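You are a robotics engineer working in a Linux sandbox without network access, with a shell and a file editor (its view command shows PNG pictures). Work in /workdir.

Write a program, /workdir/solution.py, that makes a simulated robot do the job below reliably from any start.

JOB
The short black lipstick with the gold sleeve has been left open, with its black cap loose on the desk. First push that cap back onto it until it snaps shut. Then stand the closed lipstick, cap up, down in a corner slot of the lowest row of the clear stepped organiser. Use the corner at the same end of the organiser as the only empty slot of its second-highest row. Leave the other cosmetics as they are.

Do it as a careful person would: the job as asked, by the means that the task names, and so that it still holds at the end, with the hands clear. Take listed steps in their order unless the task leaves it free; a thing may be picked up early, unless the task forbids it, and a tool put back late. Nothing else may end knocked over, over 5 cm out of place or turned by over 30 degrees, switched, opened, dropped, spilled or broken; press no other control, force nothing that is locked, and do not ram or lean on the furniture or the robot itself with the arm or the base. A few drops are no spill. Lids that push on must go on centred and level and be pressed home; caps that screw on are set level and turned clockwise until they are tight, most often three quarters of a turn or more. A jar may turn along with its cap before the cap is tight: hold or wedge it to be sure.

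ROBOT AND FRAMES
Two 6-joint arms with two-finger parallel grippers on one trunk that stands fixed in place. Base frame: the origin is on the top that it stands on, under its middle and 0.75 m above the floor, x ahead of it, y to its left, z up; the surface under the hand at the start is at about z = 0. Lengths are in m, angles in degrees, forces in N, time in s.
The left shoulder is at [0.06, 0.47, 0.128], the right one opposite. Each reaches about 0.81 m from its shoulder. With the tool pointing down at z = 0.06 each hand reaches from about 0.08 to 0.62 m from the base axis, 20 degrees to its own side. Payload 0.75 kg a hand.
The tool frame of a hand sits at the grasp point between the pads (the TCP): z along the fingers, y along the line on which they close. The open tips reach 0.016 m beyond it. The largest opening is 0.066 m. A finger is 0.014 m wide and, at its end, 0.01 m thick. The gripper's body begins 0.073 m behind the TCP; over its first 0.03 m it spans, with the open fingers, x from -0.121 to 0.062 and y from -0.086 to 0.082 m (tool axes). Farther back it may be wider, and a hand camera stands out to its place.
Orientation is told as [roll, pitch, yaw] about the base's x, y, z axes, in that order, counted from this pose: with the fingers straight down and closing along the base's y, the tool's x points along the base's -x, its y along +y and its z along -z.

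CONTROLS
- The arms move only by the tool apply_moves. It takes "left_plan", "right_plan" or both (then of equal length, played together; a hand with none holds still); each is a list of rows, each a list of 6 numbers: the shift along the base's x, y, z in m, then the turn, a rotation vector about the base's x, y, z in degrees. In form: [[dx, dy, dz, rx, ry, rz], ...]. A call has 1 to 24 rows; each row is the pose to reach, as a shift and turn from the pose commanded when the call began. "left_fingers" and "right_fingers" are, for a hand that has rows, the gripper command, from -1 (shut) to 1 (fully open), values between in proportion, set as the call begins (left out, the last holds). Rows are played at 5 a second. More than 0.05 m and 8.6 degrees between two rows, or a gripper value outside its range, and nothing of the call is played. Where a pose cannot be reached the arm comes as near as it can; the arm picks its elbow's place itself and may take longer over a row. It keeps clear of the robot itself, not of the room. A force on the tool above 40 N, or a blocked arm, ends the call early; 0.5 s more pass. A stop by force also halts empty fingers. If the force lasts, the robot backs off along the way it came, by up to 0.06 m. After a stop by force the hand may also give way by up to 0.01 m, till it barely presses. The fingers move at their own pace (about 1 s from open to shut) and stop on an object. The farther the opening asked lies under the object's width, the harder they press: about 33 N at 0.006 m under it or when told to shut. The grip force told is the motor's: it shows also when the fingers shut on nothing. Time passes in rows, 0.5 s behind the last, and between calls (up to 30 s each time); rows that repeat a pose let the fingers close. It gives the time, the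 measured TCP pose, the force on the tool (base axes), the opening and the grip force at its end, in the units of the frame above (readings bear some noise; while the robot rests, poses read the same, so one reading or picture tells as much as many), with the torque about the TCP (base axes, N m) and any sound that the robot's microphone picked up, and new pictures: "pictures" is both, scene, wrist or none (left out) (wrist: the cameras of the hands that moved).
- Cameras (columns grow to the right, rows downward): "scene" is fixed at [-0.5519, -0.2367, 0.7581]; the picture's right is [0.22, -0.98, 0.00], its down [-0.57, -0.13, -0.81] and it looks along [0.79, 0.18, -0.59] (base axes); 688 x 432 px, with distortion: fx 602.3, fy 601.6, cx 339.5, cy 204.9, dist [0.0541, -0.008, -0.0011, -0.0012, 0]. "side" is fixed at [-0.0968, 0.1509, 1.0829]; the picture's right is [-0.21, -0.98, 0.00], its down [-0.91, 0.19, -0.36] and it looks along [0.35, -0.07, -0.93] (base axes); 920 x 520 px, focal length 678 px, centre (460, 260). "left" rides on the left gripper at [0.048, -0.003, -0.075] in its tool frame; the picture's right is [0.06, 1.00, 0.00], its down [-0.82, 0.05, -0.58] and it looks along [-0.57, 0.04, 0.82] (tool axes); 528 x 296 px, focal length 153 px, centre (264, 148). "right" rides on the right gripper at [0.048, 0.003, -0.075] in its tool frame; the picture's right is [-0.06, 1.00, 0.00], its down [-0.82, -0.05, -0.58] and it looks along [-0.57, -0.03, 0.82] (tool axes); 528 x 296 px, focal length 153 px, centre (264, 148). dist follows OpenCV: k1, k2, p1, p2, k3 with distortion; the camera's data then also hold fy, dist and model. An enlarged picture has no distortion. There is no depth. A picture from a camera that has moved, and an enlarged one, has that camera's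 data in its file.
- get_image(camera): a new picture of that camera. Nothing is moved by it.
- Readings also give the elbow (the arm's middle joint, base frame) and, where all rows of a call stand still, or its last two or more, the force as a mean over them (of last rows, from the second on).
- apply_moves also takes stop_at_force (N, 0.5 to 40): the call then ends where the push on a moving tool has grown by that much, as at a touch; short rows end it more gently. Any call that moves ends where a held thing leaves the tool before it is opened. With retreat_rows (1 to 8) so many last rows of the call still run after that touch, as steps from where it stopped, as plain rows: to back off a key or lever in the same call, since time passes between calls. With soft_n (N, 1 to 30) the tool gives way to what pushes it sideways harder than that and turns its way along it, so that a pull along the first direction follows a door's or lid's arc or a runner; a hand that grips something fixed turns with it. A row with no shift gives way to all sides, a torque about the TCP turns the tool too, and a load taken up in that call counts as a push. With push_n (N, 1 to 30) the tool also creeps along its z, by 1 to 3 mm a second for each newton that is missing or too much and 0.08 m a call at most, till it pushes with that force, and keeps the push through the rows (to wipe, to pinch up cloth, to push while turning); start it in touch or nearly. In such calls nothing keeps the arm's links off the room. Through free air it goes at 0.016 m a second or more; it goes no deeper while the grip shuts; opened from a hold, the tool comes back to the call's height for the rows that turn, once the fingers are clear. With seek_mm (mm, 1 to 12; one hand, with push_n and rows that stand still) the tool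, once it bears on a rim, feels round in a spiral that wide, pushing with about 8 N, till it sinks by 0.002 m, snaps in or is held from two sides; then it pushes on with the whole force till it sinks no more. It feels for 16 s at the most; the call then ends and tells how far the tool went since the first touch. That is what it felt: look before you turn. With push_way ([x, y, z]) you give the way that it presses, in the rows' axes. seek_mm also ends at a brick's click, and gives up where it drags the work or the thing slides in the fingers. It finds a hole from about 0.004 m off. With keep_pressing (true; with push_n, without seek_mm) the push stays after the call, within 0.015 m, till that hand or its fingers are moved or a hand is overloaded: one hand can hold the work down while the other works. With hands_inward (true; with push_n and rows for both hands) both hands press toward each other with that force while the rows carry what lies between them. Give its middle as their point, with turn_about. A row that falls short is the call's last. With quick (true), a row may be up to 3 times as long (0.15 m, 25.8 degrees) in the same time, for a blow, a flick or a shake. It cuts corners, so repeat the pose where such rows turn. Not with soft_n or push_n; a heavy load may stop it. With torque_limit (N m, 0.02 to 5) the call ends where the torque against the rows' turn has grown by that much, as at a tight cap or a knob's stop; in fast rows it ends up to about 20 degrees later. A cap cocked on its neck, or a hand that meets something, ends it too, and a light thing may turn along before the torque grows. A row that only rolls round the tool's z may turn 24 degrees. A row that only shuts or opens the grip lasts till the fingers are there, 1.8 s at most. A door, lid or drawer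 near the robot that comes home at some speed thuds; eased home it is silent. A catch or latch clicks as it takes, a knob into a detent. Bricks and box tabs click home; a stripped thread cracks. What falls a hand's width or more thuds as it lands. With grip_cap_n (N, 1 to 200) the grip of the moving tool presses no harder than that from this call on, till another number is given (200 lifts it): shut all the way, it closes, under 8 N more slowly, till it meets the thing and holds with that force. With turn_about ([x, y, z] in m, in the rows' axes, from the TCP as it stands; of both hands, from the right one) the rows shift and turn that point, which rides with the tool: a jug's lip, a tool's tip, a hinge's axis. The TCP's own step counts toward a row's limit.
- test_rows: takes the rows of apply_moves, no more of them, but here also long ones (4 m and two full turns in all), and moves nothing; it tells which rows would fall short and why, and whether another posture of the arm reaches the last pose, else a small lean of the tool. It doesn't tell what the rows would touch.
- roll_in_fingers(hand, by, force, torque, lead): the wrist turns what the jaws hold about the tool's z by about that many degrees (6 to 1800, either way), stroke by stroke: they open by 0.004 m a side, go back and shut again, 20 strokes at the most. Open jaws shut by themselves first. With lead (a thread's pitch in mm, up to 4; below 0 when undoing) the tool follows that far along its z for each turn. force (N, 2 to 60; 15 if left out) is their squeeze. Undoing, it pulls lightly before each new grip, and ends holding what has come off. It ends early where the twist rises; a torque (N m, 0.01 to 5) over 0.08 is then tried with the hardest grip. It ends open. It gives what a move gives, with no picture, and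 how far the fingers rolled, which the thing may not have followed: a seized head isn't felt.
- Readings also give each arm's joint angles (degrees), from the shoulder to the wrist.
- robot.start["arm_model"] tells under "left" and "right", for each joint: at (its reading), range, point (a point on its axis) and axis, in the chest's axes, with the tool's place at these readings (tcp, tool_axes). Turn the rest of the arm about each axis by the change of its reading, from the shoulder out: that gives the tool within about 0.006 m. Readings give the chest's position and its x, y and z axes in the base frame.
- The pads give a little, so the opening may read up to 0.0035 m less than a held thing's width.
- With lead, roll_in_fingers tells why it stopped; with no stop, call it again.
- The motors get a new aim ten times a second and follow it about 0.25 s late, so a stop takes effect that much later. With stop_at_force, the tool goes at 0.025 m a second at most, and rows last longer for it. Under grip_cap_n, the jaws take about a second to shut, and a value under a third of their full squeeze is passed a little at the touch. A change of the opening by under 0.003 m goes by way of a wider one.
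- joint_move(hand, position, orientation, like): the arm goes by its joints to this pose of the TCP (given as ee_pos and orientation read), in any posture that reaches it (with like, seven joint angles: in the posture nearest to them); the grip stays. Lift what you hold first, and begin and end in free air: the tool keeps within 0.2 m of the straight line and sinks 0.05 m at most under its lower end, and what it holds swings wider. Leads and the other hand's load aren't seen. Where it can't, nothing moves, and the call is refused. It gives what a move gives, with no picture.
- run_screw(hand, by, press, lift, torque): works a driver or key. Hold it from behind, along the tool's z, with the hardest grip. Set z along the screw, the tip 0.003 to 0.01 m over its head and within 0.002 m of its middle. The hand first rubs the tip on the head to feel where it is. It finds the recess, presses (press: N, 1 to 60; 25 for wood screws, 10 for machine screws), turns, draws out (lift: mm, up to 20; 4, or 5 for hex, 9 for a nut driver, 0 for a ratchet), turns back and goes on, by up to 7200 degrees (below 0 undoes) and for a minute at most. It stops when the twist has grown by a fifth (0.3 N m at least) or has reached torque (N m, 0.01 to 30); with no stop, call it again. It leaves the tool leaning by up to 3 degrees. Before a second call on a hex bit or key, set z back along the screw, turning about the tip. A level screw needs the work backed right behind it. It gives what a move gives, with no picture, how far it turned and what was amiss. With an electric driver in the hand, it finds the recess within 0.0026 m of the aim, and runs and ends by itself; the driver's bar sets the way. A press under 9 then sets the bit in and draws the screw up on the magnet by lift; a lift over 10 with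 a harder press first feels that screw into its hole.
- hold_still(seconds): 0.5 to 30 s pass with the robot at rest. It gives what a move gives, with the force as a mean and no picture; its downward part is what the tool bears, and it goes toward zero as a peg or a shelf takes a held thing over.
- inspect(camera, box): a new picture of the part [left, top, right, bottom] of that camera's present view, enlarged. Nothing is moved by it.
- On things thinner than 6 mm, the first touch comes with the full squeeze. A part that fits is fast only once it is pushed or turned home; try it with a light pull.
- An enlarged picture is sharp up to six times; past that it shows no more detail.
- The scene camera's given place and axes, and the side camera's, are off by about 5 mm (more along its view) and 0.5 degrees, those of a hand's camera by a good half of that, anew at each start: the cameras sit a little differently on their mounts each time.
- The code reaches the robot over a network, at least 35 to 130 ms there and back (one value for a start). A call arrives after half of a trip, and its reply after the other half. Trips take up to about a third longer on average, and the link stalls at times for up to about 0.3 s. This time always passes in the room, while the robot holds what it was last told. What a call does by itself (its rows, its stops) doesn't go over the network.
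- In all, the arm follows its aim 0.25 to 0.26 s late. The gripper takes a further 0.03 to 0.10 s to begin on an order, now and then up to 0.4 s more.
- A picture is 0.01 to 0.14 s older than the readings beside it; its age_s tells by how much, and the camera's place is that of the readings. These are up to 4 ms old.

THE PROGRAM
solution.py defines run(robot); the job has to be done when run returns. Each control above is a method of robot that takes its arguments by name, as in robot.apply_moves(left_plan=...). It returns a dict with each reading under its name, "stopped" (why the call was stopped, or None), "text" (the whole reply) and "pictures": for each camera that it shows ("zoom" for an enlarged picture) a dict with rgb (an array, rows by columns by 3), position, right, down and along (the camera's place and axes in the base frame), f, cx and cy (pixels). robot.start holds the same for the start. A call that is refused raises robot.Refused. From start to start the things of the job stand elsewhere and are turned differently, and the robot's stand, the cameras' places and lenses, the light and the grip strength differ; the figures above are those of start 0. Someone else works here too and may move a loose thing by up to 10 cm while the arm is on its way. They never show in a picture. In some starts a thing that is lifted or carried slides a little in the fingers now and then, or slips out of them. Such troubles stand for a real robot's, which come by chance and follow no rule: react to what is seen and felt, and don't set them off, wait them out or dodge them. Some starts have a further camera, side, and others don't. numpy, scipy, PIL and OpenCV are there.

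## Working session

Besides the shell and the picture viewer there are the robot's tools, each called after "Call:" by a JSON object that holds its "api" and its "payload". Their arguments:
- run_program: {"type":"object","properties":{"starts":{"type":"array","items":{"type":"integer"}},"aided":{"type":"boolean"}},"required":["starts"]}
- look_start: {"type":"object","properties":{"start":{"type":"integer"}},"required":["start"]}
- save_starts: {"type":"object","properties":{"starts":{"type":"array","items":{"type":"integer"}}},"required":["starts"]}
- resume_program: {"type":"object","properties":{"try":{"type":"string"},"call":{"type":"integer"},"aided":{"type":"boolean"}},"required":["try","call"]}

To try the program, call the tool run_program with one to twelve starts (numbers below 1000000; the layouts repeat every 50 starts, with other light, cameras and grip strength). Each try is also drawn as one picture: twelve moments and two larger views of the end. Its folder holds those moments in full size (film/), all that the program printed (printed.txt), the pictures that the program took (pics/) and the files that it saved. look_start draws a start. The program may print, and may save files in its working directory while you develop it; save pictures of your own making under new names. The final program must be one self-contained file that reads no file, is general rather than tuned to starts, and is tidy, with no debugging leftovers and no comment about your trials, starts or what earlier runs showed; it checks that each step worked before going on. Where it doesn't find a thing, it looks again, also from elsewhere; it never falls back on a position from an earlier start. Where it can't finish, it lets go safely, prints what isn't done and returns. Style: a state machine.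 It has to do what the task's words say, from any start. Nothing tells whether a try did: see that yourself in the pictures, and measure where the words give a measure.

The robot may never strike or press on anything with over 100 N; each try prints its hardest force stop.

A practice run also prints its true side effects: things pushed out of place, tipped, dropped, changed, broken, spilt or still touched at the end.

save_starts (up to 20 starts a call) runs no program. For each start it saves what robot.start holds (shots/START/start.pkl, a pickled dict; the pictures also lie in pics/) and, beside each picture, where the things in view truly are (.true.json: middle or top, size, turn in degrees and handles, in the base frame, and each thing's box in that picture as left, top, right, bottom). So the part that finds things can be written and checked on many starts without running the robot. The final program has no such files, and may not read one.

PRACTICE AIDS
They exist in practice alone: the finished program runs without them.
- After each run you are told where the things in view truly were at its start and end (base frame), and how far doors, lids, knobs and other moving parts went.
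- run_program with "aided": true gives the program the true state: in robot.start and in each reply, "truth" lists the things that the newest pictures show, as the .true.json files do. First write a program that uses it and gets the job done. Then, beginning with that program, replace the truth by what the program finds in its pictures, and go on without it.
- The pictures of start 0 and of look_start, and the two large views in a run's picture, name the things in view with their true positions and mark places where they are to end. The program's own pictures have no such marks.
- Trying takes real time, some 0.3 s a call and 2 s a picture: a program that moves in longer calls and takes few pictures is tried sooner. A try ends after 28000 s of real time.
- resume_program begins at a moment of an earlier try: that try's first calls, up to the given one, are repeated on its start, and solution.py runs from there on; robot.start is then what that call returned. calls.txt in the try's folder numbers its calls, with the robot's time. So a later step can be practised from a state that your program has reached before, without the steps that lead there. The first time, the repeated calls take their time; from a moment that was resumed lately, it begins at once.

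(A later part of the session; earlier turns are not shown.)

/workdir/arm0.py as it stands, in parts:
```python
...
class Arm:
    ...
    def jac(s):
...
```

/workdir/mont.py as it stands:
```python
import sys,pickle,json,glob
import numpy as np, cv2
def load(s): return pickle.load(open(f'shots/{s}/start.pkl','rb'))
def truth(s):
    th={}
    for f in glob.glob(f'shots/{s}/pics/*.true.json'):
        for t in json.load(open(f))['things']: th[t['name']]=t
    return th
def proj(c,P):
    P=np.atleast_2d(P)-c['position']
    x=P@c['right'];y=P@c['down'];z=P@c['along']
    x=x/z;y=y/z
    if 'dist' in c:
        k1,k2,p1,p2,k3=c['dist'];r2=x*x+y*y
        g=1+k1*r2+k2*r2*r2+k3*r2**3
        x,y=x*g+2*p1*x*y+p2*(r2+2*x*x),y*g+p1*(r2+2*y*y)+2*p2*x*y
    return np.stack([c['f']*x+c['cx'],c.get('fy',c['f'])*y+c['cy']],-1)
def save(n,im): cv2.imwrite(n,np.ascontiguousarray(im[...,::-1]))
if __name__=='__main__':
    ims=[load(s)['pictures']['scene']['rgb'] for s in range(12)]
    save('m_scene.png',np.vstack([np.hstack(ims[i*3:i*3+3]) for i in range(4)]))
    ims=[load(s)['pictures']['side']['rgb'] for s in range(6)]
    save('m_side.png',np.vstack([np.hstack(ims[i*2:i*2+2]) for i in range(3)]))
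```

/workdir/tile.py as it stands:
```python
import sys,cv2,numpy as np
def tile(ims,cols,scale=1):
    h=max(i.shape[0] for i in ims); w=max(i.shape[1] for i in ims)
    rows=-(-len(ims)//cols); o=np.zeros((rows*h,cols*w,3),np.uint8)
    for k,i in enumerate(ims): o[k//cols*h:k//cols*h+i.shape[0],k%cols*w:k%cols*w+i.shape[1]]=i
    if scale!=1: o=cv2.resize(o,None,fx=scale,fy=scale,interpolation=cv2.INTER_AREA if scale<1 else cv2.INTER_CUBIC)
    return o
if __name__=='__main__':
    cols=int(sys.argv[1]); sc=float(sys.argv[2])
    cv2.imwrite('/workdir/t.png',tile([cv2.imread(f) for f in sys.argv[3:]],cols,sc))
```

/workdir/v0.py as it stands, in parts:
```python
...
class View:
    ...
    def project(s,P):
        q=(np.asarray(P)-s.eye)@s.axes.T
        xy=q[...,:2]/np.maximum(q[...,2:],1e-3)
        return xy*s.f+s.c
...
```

View /workdir/t.png

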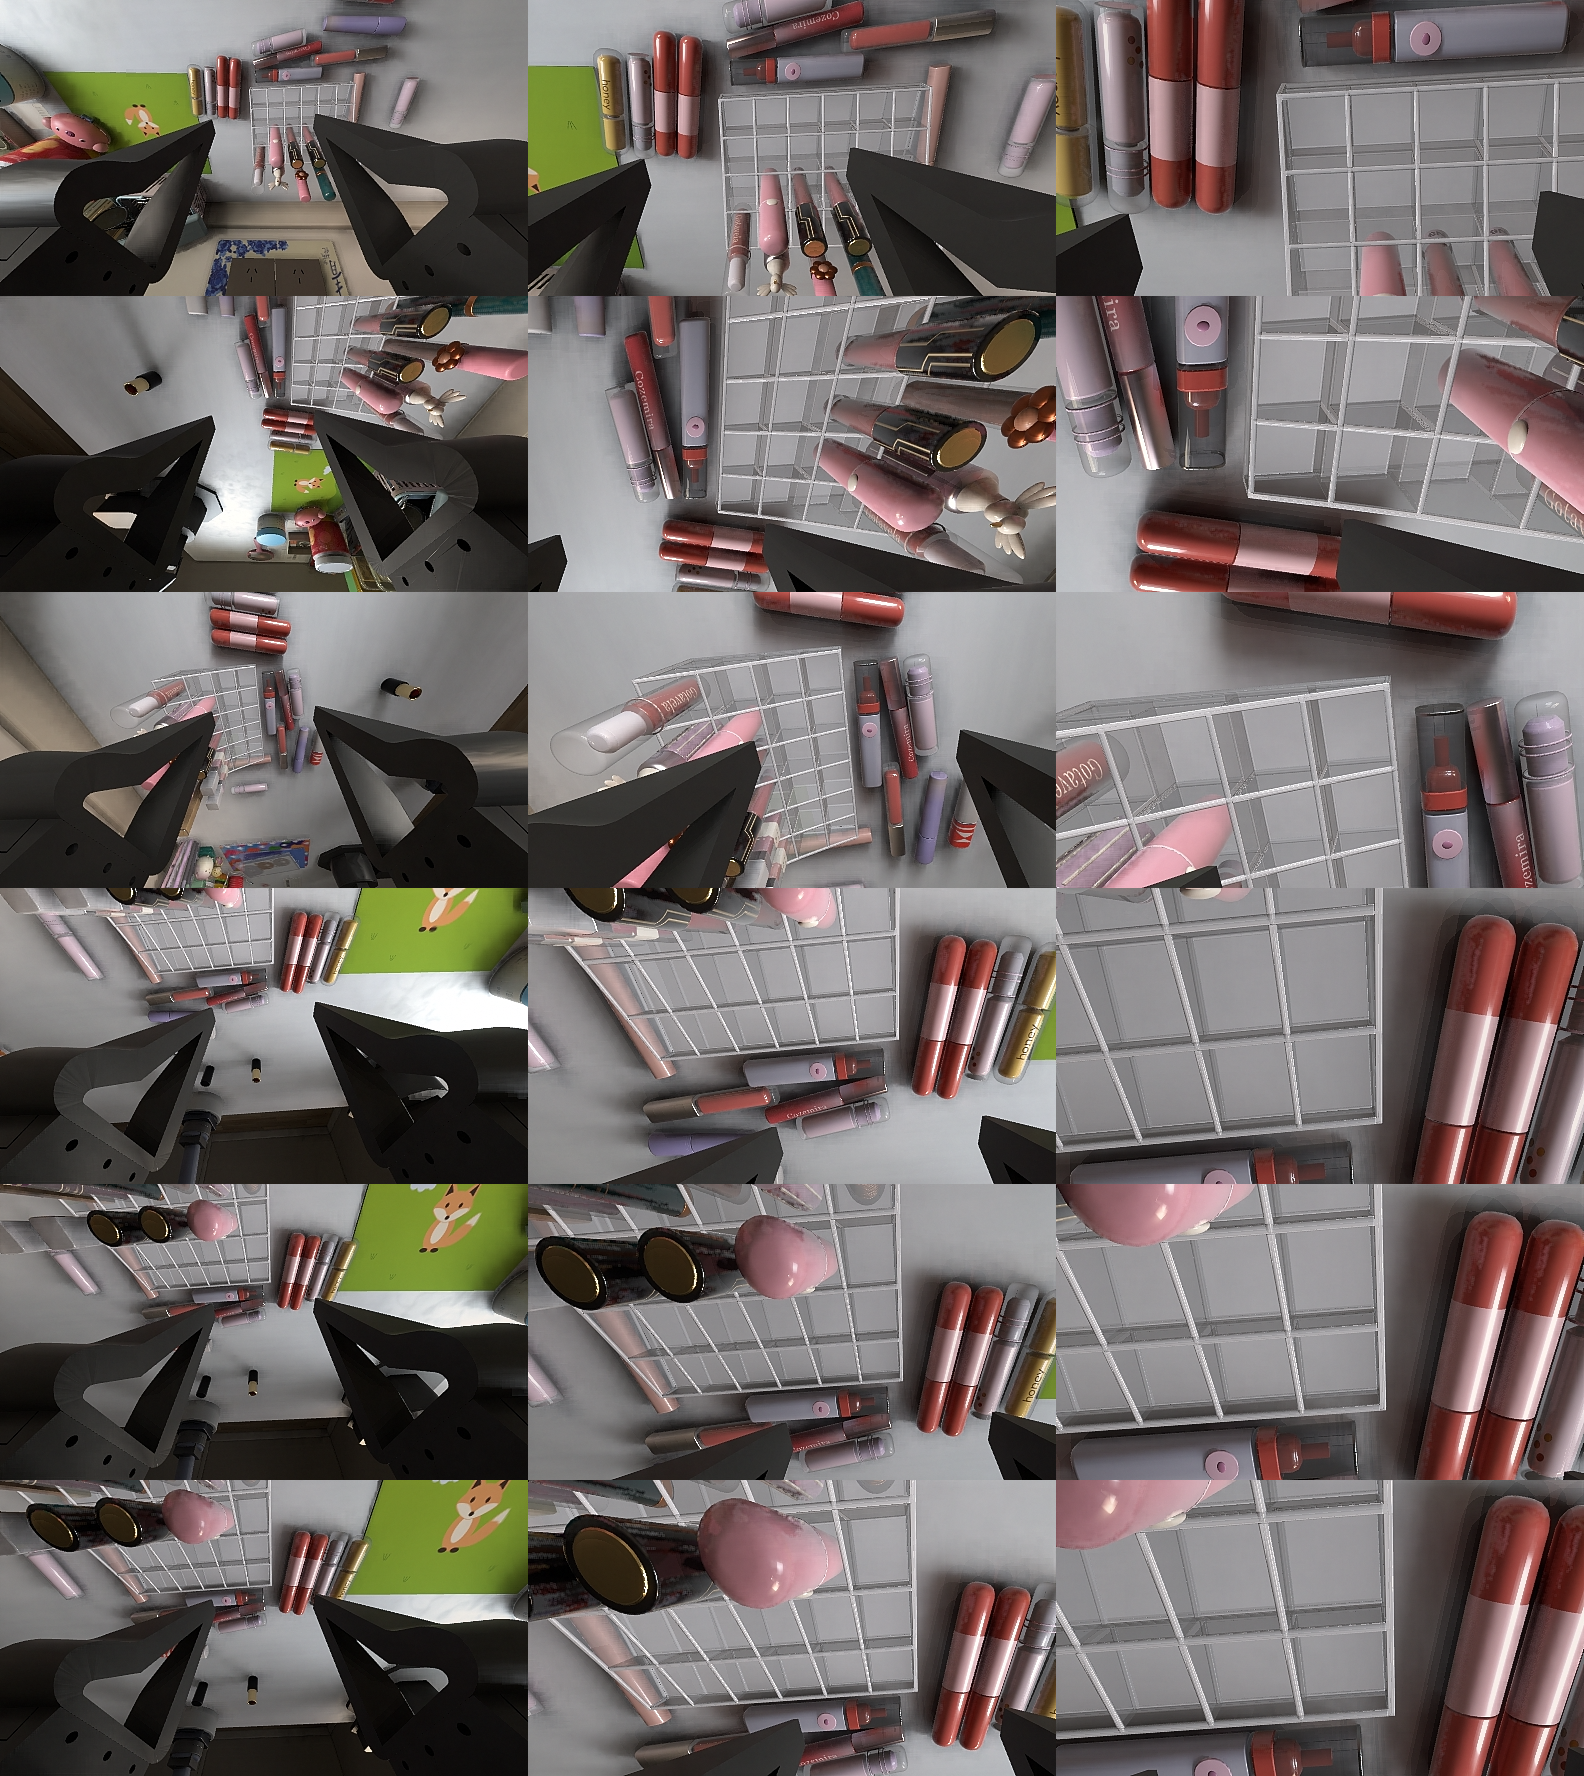

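```bash
cd /workdir; python - <<'EOF'
import pickle,numpy as np,cv2
from tile import tile
L=pickle.load(open('runs/007_start9/log.pkl','rb'))
z=[(i,e) for i,e in enumerate(L) if e[0]=='inspect']
print(len(L),len(z),[i for i,e in z][:12])
ims=[z[k][1][2]['pictures']['zoom']['rgb'][...,::-1] for k in (1,2,4,5,6,9)]
ims=[(255*(i/255.)**.7).astype(np.uint8) for i in ims]
cv2.imwrite('t.png',tile(ims,2,1.6))
print({k:v for k,v in z[6][1][2]['pictures']['zoom'].items() if k!='rgb'})
import json,glob
for t in json.load(open('shots/9/pics/000_side.true.json'))['things']:
    if 'lipstick' in t['name']: print(t)
EOF
```

```text
380 91 [3, 12, 16, 19, 21, 24, 40, 44, 48, 52, 56, 60]
{'position': array([ 0.0906, -0.155 ,  0.1743]), 'right': array([-0.1186,  0.9927,  0.0236]), 'down': array([0.807 , 0.0825, 0.5847]), 'along': array([ 0.5785,  0.0884, -0.8109]), 'f': 515.4, 'cx': 267.4, 'cy': 279.2, 'age_s': 0.04}
{'name': 'black lipstick', 'centre': [0.141, -0.153, 0.014], 'size': [0.019, 0.019, 0.028], 'yaw': 133.0, 'tilt': 0, 'foot_top_z': [0.0, 0.028], 'box': [412, 289, 425, 301]}
```

View /workdir/t.png

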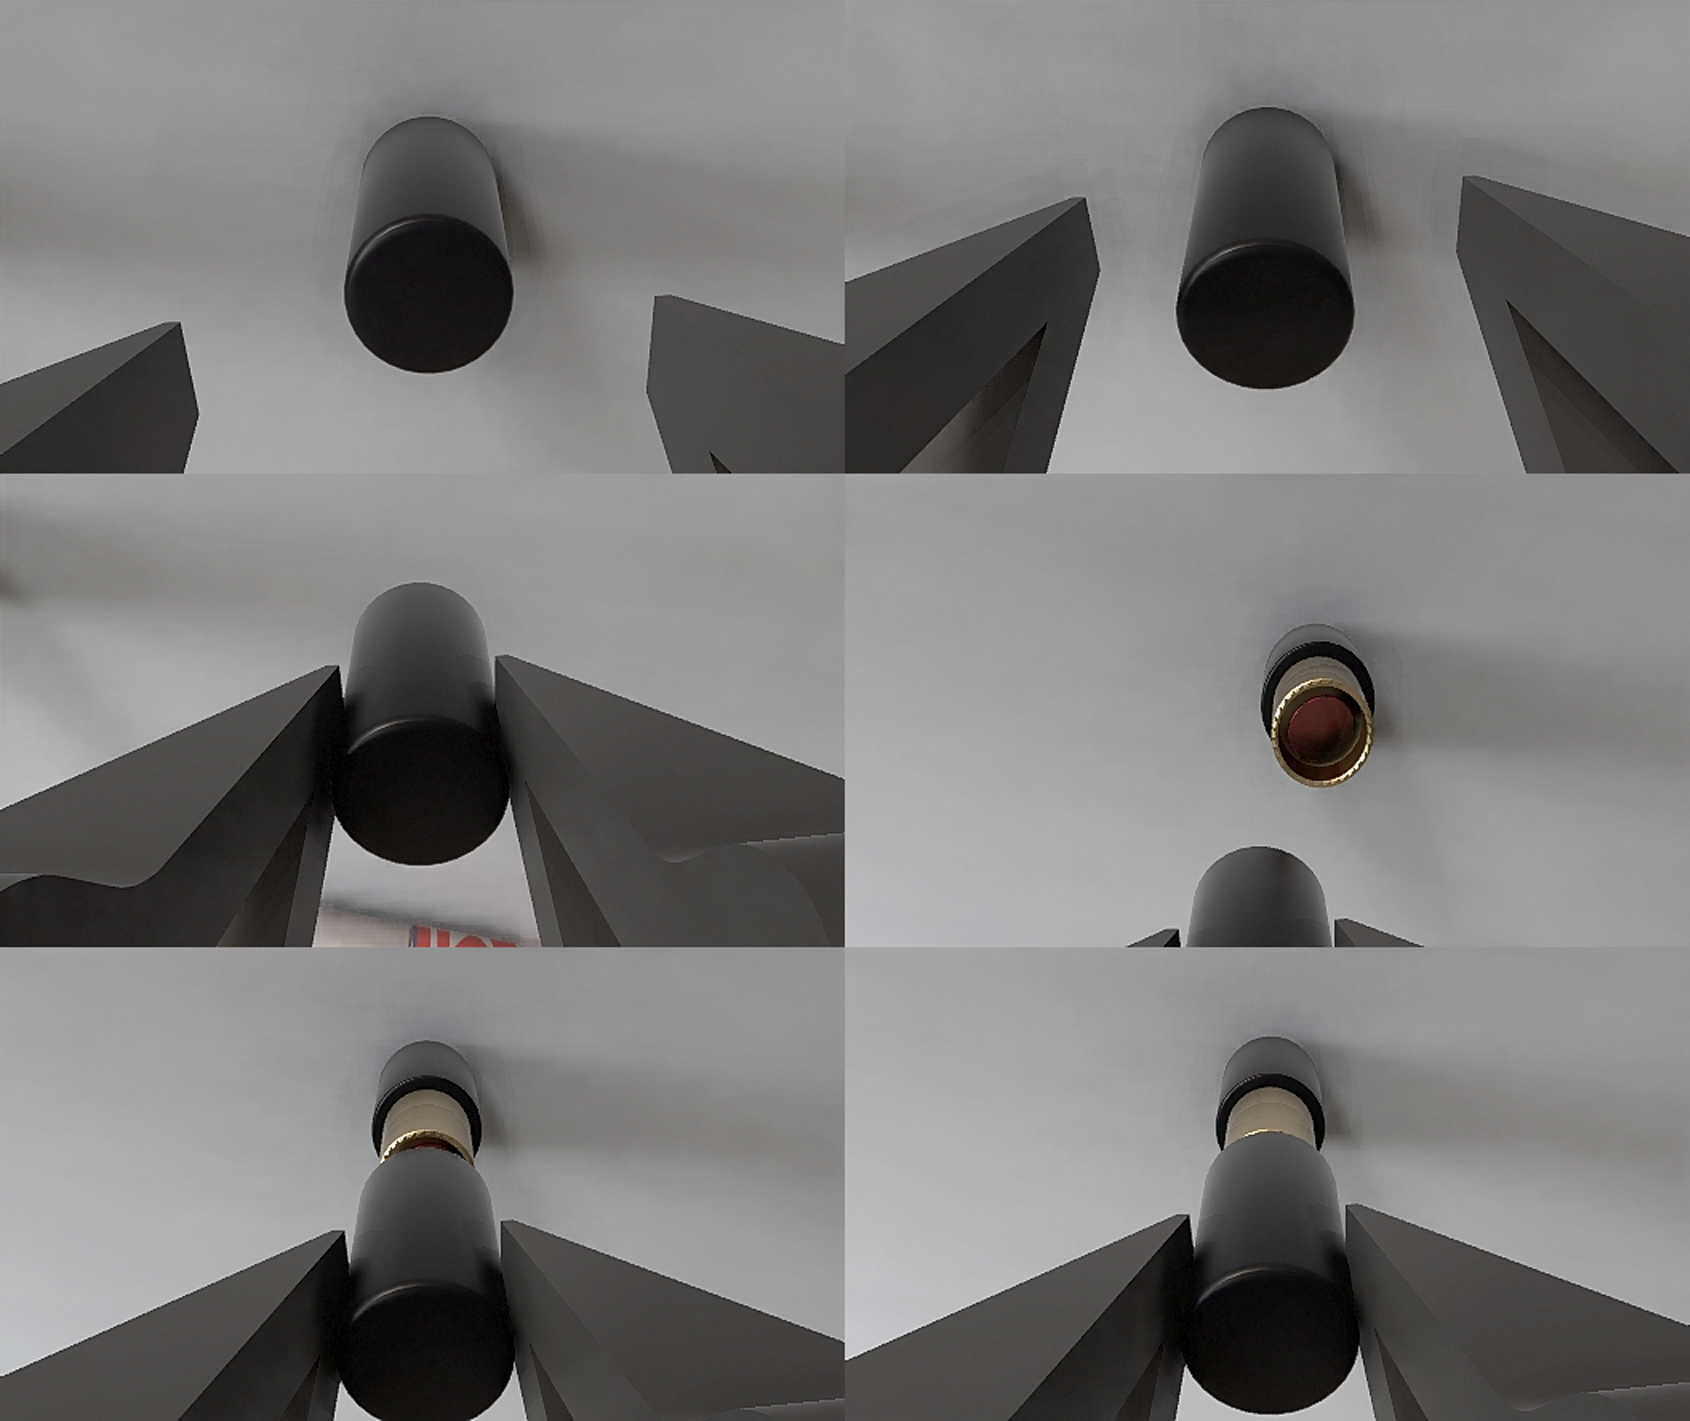

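```bash
cd /workdir/runs/010_start9/pics; python ../../../tile.py 2 1.0 029_zoom.png 031_zoom.png 028_scene.png 030_side.png; cd /workdir; python - <<'EOF'
import pickle
L=pickle.load(open('runs/010_start9/log.pkl','rb'))
th={}
for n,k,o in L:
    for t in o.get('truth',[]): th[t['name']]=t
for n,t in th.items():
    if .2<t['centre'][0]<.5 and -.3<t['centre'][1]<.05: print(n,t['centre'],t.get('size'),t.get('foot_top_z')) if 'centre' in t else print(t)
EOF
```

```text
Traceback (most recent call last):
  File "<stdin>", line 7, in <module>
KeyError: 'centre'
```

View /workdir/t.png

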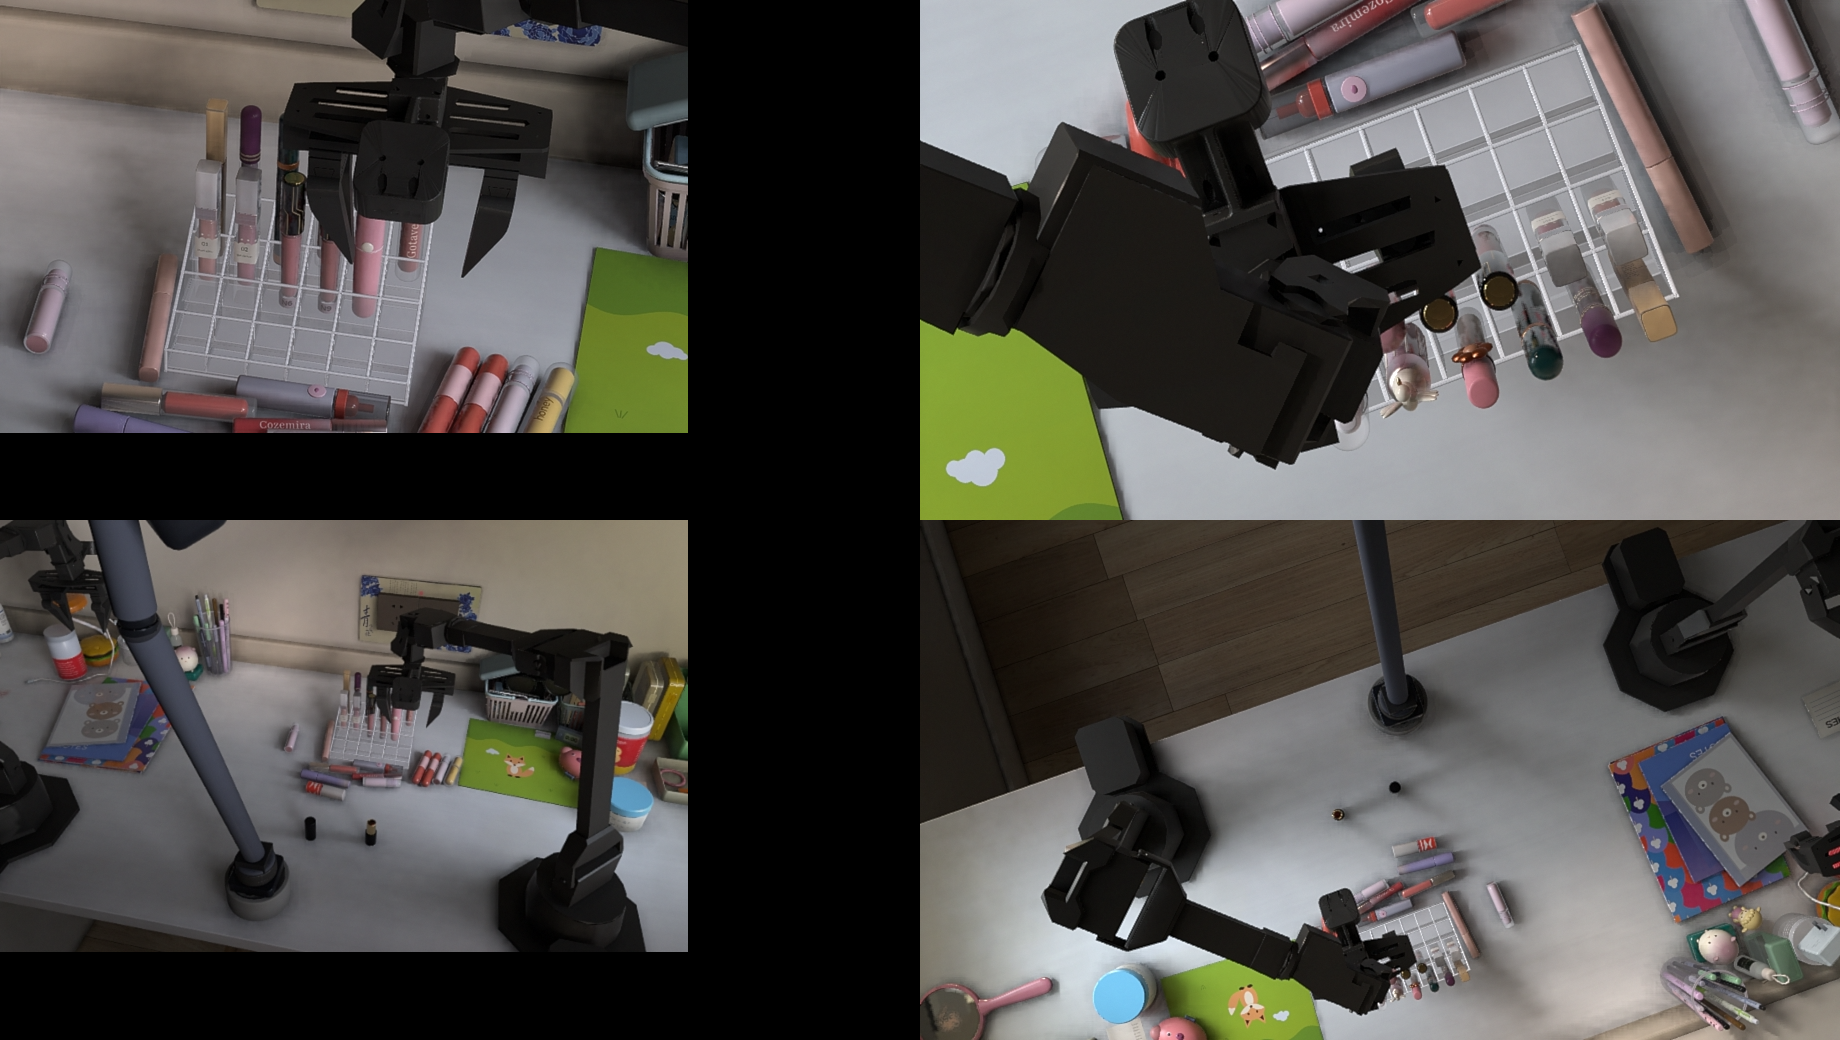

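```bash
cd /workdir; python - <<'EOF'
import pickle
L=pickle.load(open('runs/010_start9/log.pkl','rb'))
th={}
for n,k,o in L:
    for t in o.get('truth',[]): th[t['name']]=t
for n,t in th.items():
    c=t.get('centre') or t.get('top')
    if c and .2<c[0]<.5 and -.3<c[1]<.05: print(n,c,t.get('size'),t.get('foot_top_z'))
for i,(n,k,o) in enumerate(L): print(i,n,k.get('box') or k.get('camera') or k.get('position'),end='; ')
EOF
```

```text
front row sixth slot [0.35, -0.18, 0.003] [0.024, 0.024] None
brick-red lip gloss wand [0.428, -0.18, 0.095] [0.017, 0.017, 0.08] [0.055, 0.135]
pink pearl lip gloss wand [0.402, -0.155, 0.077] [0.018, 0.018, 0.081] [0.037, 0.117]
black-capped terracotta lip gloss wand [0.402, -0.131, 0.078] [0.016, 0.016, 0.081] [0.038, 0.118]
pink rosette lip gloss wand [0.427, -0.124, 0.102] [0.016, 0.017, 0.09] [0.057, 0.147]
black-capped rosewood lip gloss wand [0.401, -0.105, 0.078] [0.016, 0.016, 0.081] [0.038, 0.118]
dove-topped lip gloss wand [0.428, -0.154, 0.093] [0.023, 0.018, 0.083] [0.052, 0.134]
dark teal lip gloss wand [0.427, -0.097, 0.103] [0.014, 0.014, 0.091] [0.057, 0.148]
square mauve-pink lip gloss wand [0.401, -0.077, 0.078] [0.015, 0.015, 0.078] [0.039, 0.117]
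plum lip gloss wand [0.427, -0.072, 0.103] [0.013, 0.013, 0.092] [0.057, 0.149]
brick-red lip gloss [0.428, -0.18, 0.071] [0.017, 0.017, 0.079] [0.031, 0.11]
pink pearl lip gloss [0.402, -0.155, 0.05] [0.018, 0.018, 0.067] [0.016, 0.083]
black-capped terracotta lip gloss [0.402, -0.131, 0.052] [0.015, 0.015, 0.071] [0.016, 0.087]
pink rosette lip gloss [0.429, -0.124, 0.075] [0.013, 0.013, 0.088] [0.031, 0.119]
dove-topped lip gloss [0.428, -0.153, 0.065] [0.017, 0.017, 0.067] [0.031, 0.098]
grey lip gloss [0.32, -0.162, 0.008] [0.017, 0.017, 0.044] [0.0, 0.017]
frosted pink lip gloss wand [0.282, -0.159, 0.009] [0.018, 0.018, 0.055] [-0.003, 0.021]
frosted pink lip gloss [0.279, -0.142, 0.009] [0.018, 0.018, 0.055] [-0.003, 0.021]
black-capped rosewood lip gloss [0.401, -0.105, 0.052] [0.015, 0.015, 0.071] [0.016, 0.087]
light coral capsule lip gloss wand [0.349, -0.221, 0.008] [0.016, 0.016, 0.079] [0.0, 0.016]
0 start None; 1 joint_move [0.25, -0.22, 0.25]; 2 joint_move [0.33, -0.16, 0.19]; 3 get_image right; 4 inspect [154, 40, 418, 188]; 5 inspect [194, 66, 326, 140]; 6 joint_move [0.3, -0.15, 0.17]; 7 get_image right; 8 inspect [196, 0, 460, 148]; 9 inspect [243, 58, 375, 132]; 10 joint_move [0.33, -0.17, 0.17]; 11 get_image right; 12 inspect [99, 45, 363, 193]; 13 inspect [172, 51, 304, 125]; 14 joint_move [0.33, -0.17, 0.17]; 15 get_image right; 16 inspect [88, 0, 352, 148]; 17 inspect [192, 17, 324, 91]; 18 joint_move [0.35, -0.18, 0.14]; 19 get_image right; 20 inspect [83, 0, 347, 148]; 21 inspect [188, 42, 320, 116]; 22 joint_move [0.35, -0.18, 0.115]; 23 get_image right; 24 inspect [77, 0, 341, 148]; 25 inspect [187, 47, 319, 121]; 26 get_image scene; 27 inspect [278, 118, 498, 258]; 28 get_image side; 29 inspect [360, 370, 580, 510]; 
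```

```bash
cd /workdir/runs/010_start9/pics; python ../../../tile.py 2 1.7 009_zoom.png 013_zoom.png 004_zoom.png 018_zoom.png
```

```text
(no output)
```

View /workdir/t.png

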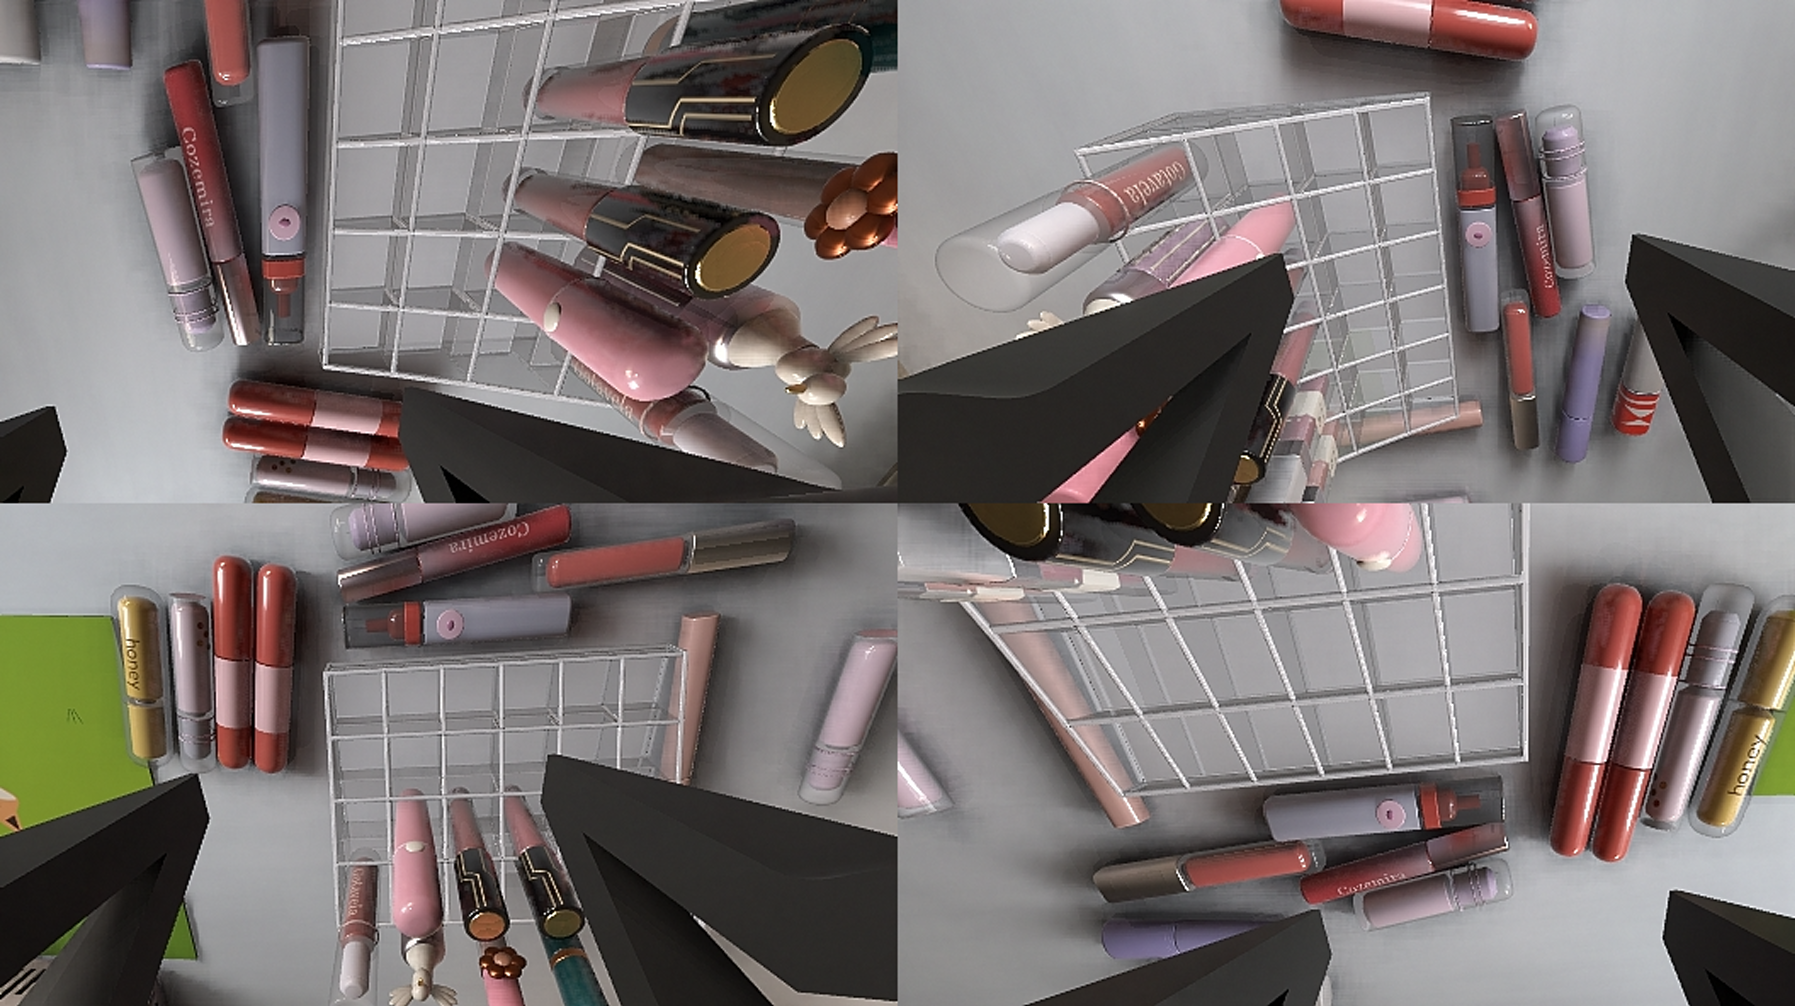

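```bash
cd /workdir; cat > o1.py <<'EOF'
from v0 import *
import pickle
from scipy.optimize import least_squares
L=pickle.load(open('runs/010_start9/log.pkl','rb'))
picks={8:((0,0),{(0,0):(325,367),(1,0):(390,376),(2,0):(466,385),(3,0):(556,397),(0,1):(329,303),(0,2):(333,230),(0,3):(337,143),(0,4):(342,42)}),
12:((898,0),{(0,0):(1426,98),(1,0):(1357,111),(2,0):(1278,123),(3,0):(1187,137),(4,0):(1080,152),(0,1):(1433,167),(0,2):(1439,229),(0,3):(1444,284),(0,4):(1449,334),(0,5):(1453,378),(0,6):(1456,418)}),
4:((0,503),{(0,0):(326,673),(1,0):(328,735),(2,0):(331,800),(3,0):(334,865),(0,1):(384,669),(0,2):(442,666),(0,3):(499,663),(0,4):(560,659),(0,5):(620,656),(0,6):(684,652)}),
16:((898,503),{(0,0):(1526,759),(1,0):(1524,676),(2,0):(1523,577),(0,1):(1458,765),(0,2):(1390,770),(0,3):(1323,776),(0,4):(1257,782),(0,5):(1193,789),(0,6):(1130,795)})}
V={k:View(L[k][2]['pictures']['zoom']) for k in picks}
def pt(x,i,j):
    x0,y0,yaw,px,py,h0,sl=x[:7]
    c,s=np.cos(yaw),np.sin(yaw); a,b=(i-.5)*px,(j-.5)*py
    return np.array([x0+c*a-s*b,y0+s*a+c*b,h0+sl*i])
def res(x,pr=False):
    r=[]
    for n,(k,(o,pp)) in enumerate(picks.items()):
        d=x[7+6*n:13+6*n]
        for (i,j),uv in pp.items():
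            P=pt(x,i,j); P=V[k].eye+Rot.from_rotvec(d[3:]).apply(P-V[k].eye)+d[:3]
            r+=list((V[k].project(P)-((np.array(uv)-o+.5)/1.7-.5))/.7)
        r+=list(d[:3]/.003)+list(d[3:]/.015)
    r+=[(x[3]-.0259)/.0003,(x[4]-.0258)/.0001]
    return np.array(r)
x=np.r_[.35,-.18,.017,.0258,.0258,.02,.01,np.zeros(24)]
s=least_squares(res,x,x_scale=.01); print(s.x[:7],np.degrees(s.x[2]),np.abs(s.fun).mean()); print(s.x[7:].reshape(4,6)*[1000,1000,1000,57,57,57])
print(np.sqrt(np.diag(np.linalg.inv(s.jac.T@s.jac)))[:7])
EOF
python o1.py
```

```text
[ 0.34898192 -0.17343938  0.00393407  0.02539738  0.02587016  0.01821655
  0.01325491] 0.22540536710710746 0.7784775311822242
[[ 1.25827627  1.47226242 -0.54568726 -0.40723116  0.06674536 -0.52763299]
 [-3.69429632 -3.51732347 -0.64798736  1.04374591 -1.14535154 -0.07559202]
 [-0.76297444 -1.55724071 -0.0698831   0.47290842 -0.39211521 -0.12688056]
 [ 3.180404    3.66088684  1.00802417 -0.7713371   0.66495889  0.75035506]]
[2.15988928e-03 1.85904774e-03 7.62660411e-03 1.78678362e-04
 9.62101792e-05 1.85293411e-03 3.37384421e-04]
```

```bash
cd /workdir; python - <<'EOF'
from mont import *
for s in range(40):
    d=load(s); th=truth(s); lp=np.array(th['black lipstick']['centre'])[:2]
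    g=[t for t in th.values() if 'slot' in t['name']]
    g=np.array(g[0]['top'][:2]) if g else np.array([np.nan]*2)
    cap=g+[-.221,.131]
    r=lp-[.06,-.47]
    print(s,lp,'r',np.hypot(*r).round(3),'az',np.degrees(np.arctan2(r[1],r[0])).round(),'slot',g,'lip-cap',(lp-cap).round(3),'post',np.hypot(*lp).round(3))
d=load(0); print(d['arm_model']['right'])
EOF
```

```text
0 [ 0.154 -0.091] r 0.39 az 76.0 slot [ 0.35 -0.18] lip-cap [ 0.025 -0.042] post 0.179
1 [ 0.027 -0.156] r 0.316 az 96.0 slot [ 0.35 -0.18] lip-cap [-0.102 -0.107] post 0.158
2 [ 0.172 -0.183] r 0.308 az 69.0 slot [ 0.35 -0.18] lip-cap [ 0.043 -0.134] post 0.251
3 [ 0.078 -0.111] r 0.359 az 87.0 slot [ 0.3  -0.18] lip-cap [-0.001 -0.062] post 0.136
4 [ 0.132 -0.149] r 0.329 az 77.0 slot [ 0.35 -0.18] lip-cap [ 0.003 -0.1  ] post 0.199
5 [ 0.13  -0.205] r 0.274 az 75.0 slot [ 0.35 -0.18] lip-cap [ 0.001 -0.156] post 0.243
6 [ 0.073 -0.143] r 0.327 az 88.0 slot [ 0.35 -0.18] lip-cap [-0.056 -0.094] post 0.161
7 [ 0.053 -0.278] r 0.192 az 92.0 slot [ 0.3  -0.18] lip-cap [-0.026 -0.229] post 0.283
8 [ 0.08  -0.149] r 0.322 az 86.0 slot [ 0.35 -0.23] lip-cap [-0.049 -0.05 ] post 0.169
9 [ 0.141 -0.153] r 0.327 az 76.0 slot [ 0.35 -0.18] lip-cap [ 0.012 -0.104] post 0.208
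10 [ 0.113 -0.231] r 0.245 az 77.0 slot [ 0.35 -0.23] lip-cap [-0.016 -0.132] post 0.257
11 [ 0.029 -0.165] r 0.307 az 96.0 slot [ 0.35 -0.18] lip-cap [-0.1   -0.116] post 0.168
12 [ 0.161 -0.154] r 0.332 az 72.0 slot [ 0.35 -0.18] lip-cap [ 0.032 -0.105] post 0.223
13 [ 0.103 -0.161] r 0.312 az 82.0 slot [ 0.35 -0.18] lip-cap [-0.026 -0.112] post 0.191
14 [ 0.085 -0.145] r 0.326 az 86.0 slot [ 0.35 -0.18] lip-cap [-0.044 -0.096] post 0.168
15 [ 0.128 -0.318] r 0.167 az 66.0 slot [ 0.35 -0.23] lip-cap [-0.001 -0.219] post 0.343
16 [ 0.12  -0.088] r 0.387 az 81.0 slot [ 0.35 -0.18] lip-cap [-0.009 -0.039] post 0.149
17 [ 0.084 -0.104] r 0.367 az 86.0 slot [ 0.35 -0.18] lip-cap [-0.045 -0.055] post 0.134
18 [ 0.167 -0.187] r 0.303 az 69.0 slot [ 0.35 -0.18] lip-cap [ 0.038 -0.138] post 0.251
19 [ 0.162 -0.093] r 0.391 az 75.0 slot [ 0.35 -0.18] lip-cap [ 0.033 -0.044] post 0.187
20 [ 0.179 -0.268] r 0.234 az 59.0 slot [ 0.35 -0.18] lip-cap [ 0.05  -0.219] post 0.322
21 [ 0.076 -0.174] r 0.296 az 87.0 slot [ 0.35 -0.18] lip-cap [-0.053 -0.125] post 0.19
22 [ 0.161 -0.33 ] r 0.173 az 54.0 slot [ 0.35 -0.23] lip-cap [ 0.032 -0.231] post 0.367
23 [ 0.062 -0.328] r 0.142 az 89.0 slot [ 0.3  -0.23] lip-cap [-0.017 -0.229] post 0.334
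24 [ 0.088 -0.313] r 0.159 az 80.0 slot [ 0.35 -0.23] lip-cap [-0.041 -0.214] post 0.325
25 [ 0.063 -0.17 ] r 0.3 az 89.0 slot [ 0.35 -0.18] lip-cap [-0.066 -0.121] post 0.181
26 [ 0.147 -0.259] r 0.228 az 68.0 slot [ 0.35 -0.18] lip-cap [ 0.018 -0.21 ] post 0.298
27 [ 0.096 -0.28 ] r 0.193 az 79.0 slot [ 0.35 -0.23] lip-cap [-0.033 -0.181] post 0.296
28 [ 0.041 -0.171] r 0.3 az 94.0 slot [ 0.35 -0.18] lip-cap [-0.088 -0.122] post 0.176
29 [ 0.114 -0.13 ] r 0.344 az 81.0 slot [ 0.35 -0.18] lip-cap [-0.015 -0.081] post 0.173
30 [ 0.   -0.21] r 0.267 az 103.0 slot [ 0.3  -0.23] lip-cap [-0.079 -0.111] post 0.21
31 [ 0.006 -0.217] r 0.259 az 102.0 slot [ 0.3  -0.23] lip-cap [-0.073 -0.118] post 0.217
32 [ 0.034 -0.18 ] r 0.291 az 95.0 slot [ 0.35 -0.18] lip-cap [-0.095 -0.131] post 0.183
33 [ 0.058 -0.227] r 0.243 az 90.0 slot [ 0.35 -0.18] lip-cap [-0.071 -0.178] post 0.234
34 [ 0.133 -0.146] r 0.332 az 77.0 slot [ 0.35 -0.18] lip-cap [ 0.004 -0.097] post 0.197
35 [ 0.004 -0.143] r 0.332 az 100.0 slot [ 0.3  -0.18] lip-cap [-0.075 -0.094] post 0.143
36 [ 0.169 -0.177] r 0.313 az 70.0 slot [ 0.35 -0.18] lip-cap [ 0.04  -0.128] post 0.245
37 [ 0.029 -0.251] r 0.221 az 98.0 slot [ 0.35 -0.23] lip-cap [-0.1   -0.152] post 0.253
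38 [ 0.016 -0.103] r 0.37 az 97.0 slot [ 0.3  -0.18] lip-cap [-0.063 -0.054] post 0.104
39 [ 0.088 -0.179] r 0.292 az 85.0 slot [ 0.3  -0.23] lip-cap [ 0.009 -0.08 ] post 0.199
{'at': [4.32, -6.17, 0.0, 98.22, -0.12, 88.55, 4.23], 'range': [[-175.0, 175.0], [-104.0, 70.0], [0.0, 0.0], [2.0, 178.0], [-175.0, 175.0], [-105.0, 126.0], [-175.0, 175.0]], 'point': [[0.06, -0.47, -0.048], [0.06, -0.47, 0.0], [0.06, -0.47, 0.0], [0.0869, -0.468, 0.3047], [0.2862, -0.4529, 0.2975], [0.3859, -0.4454, 0.2939], [0.3848, -0.4457, 0.1892]], 'axis': [[0.0, 0.0, 1.0], [-0.0753, 0.9972, 0.0], [0.0, 0.0, 0.0], [-0.0753, 0.9972, 0.0], [0.9965, 0.0753, -0.0359], [-0.0754, 0.9972, -0.0021], [-0.0105, -0.0029, -0.9999]], 'slides': [False, False, False, False, False, False, False], 'tcp': [0.3839, -0.446, 0.0942], 'tool_axes': [[-1.0, -0.0008, 0.0097], [-0.0008, 1.0, -0.0029], [-0.0097, -0.0029, -0.9999]]}
```

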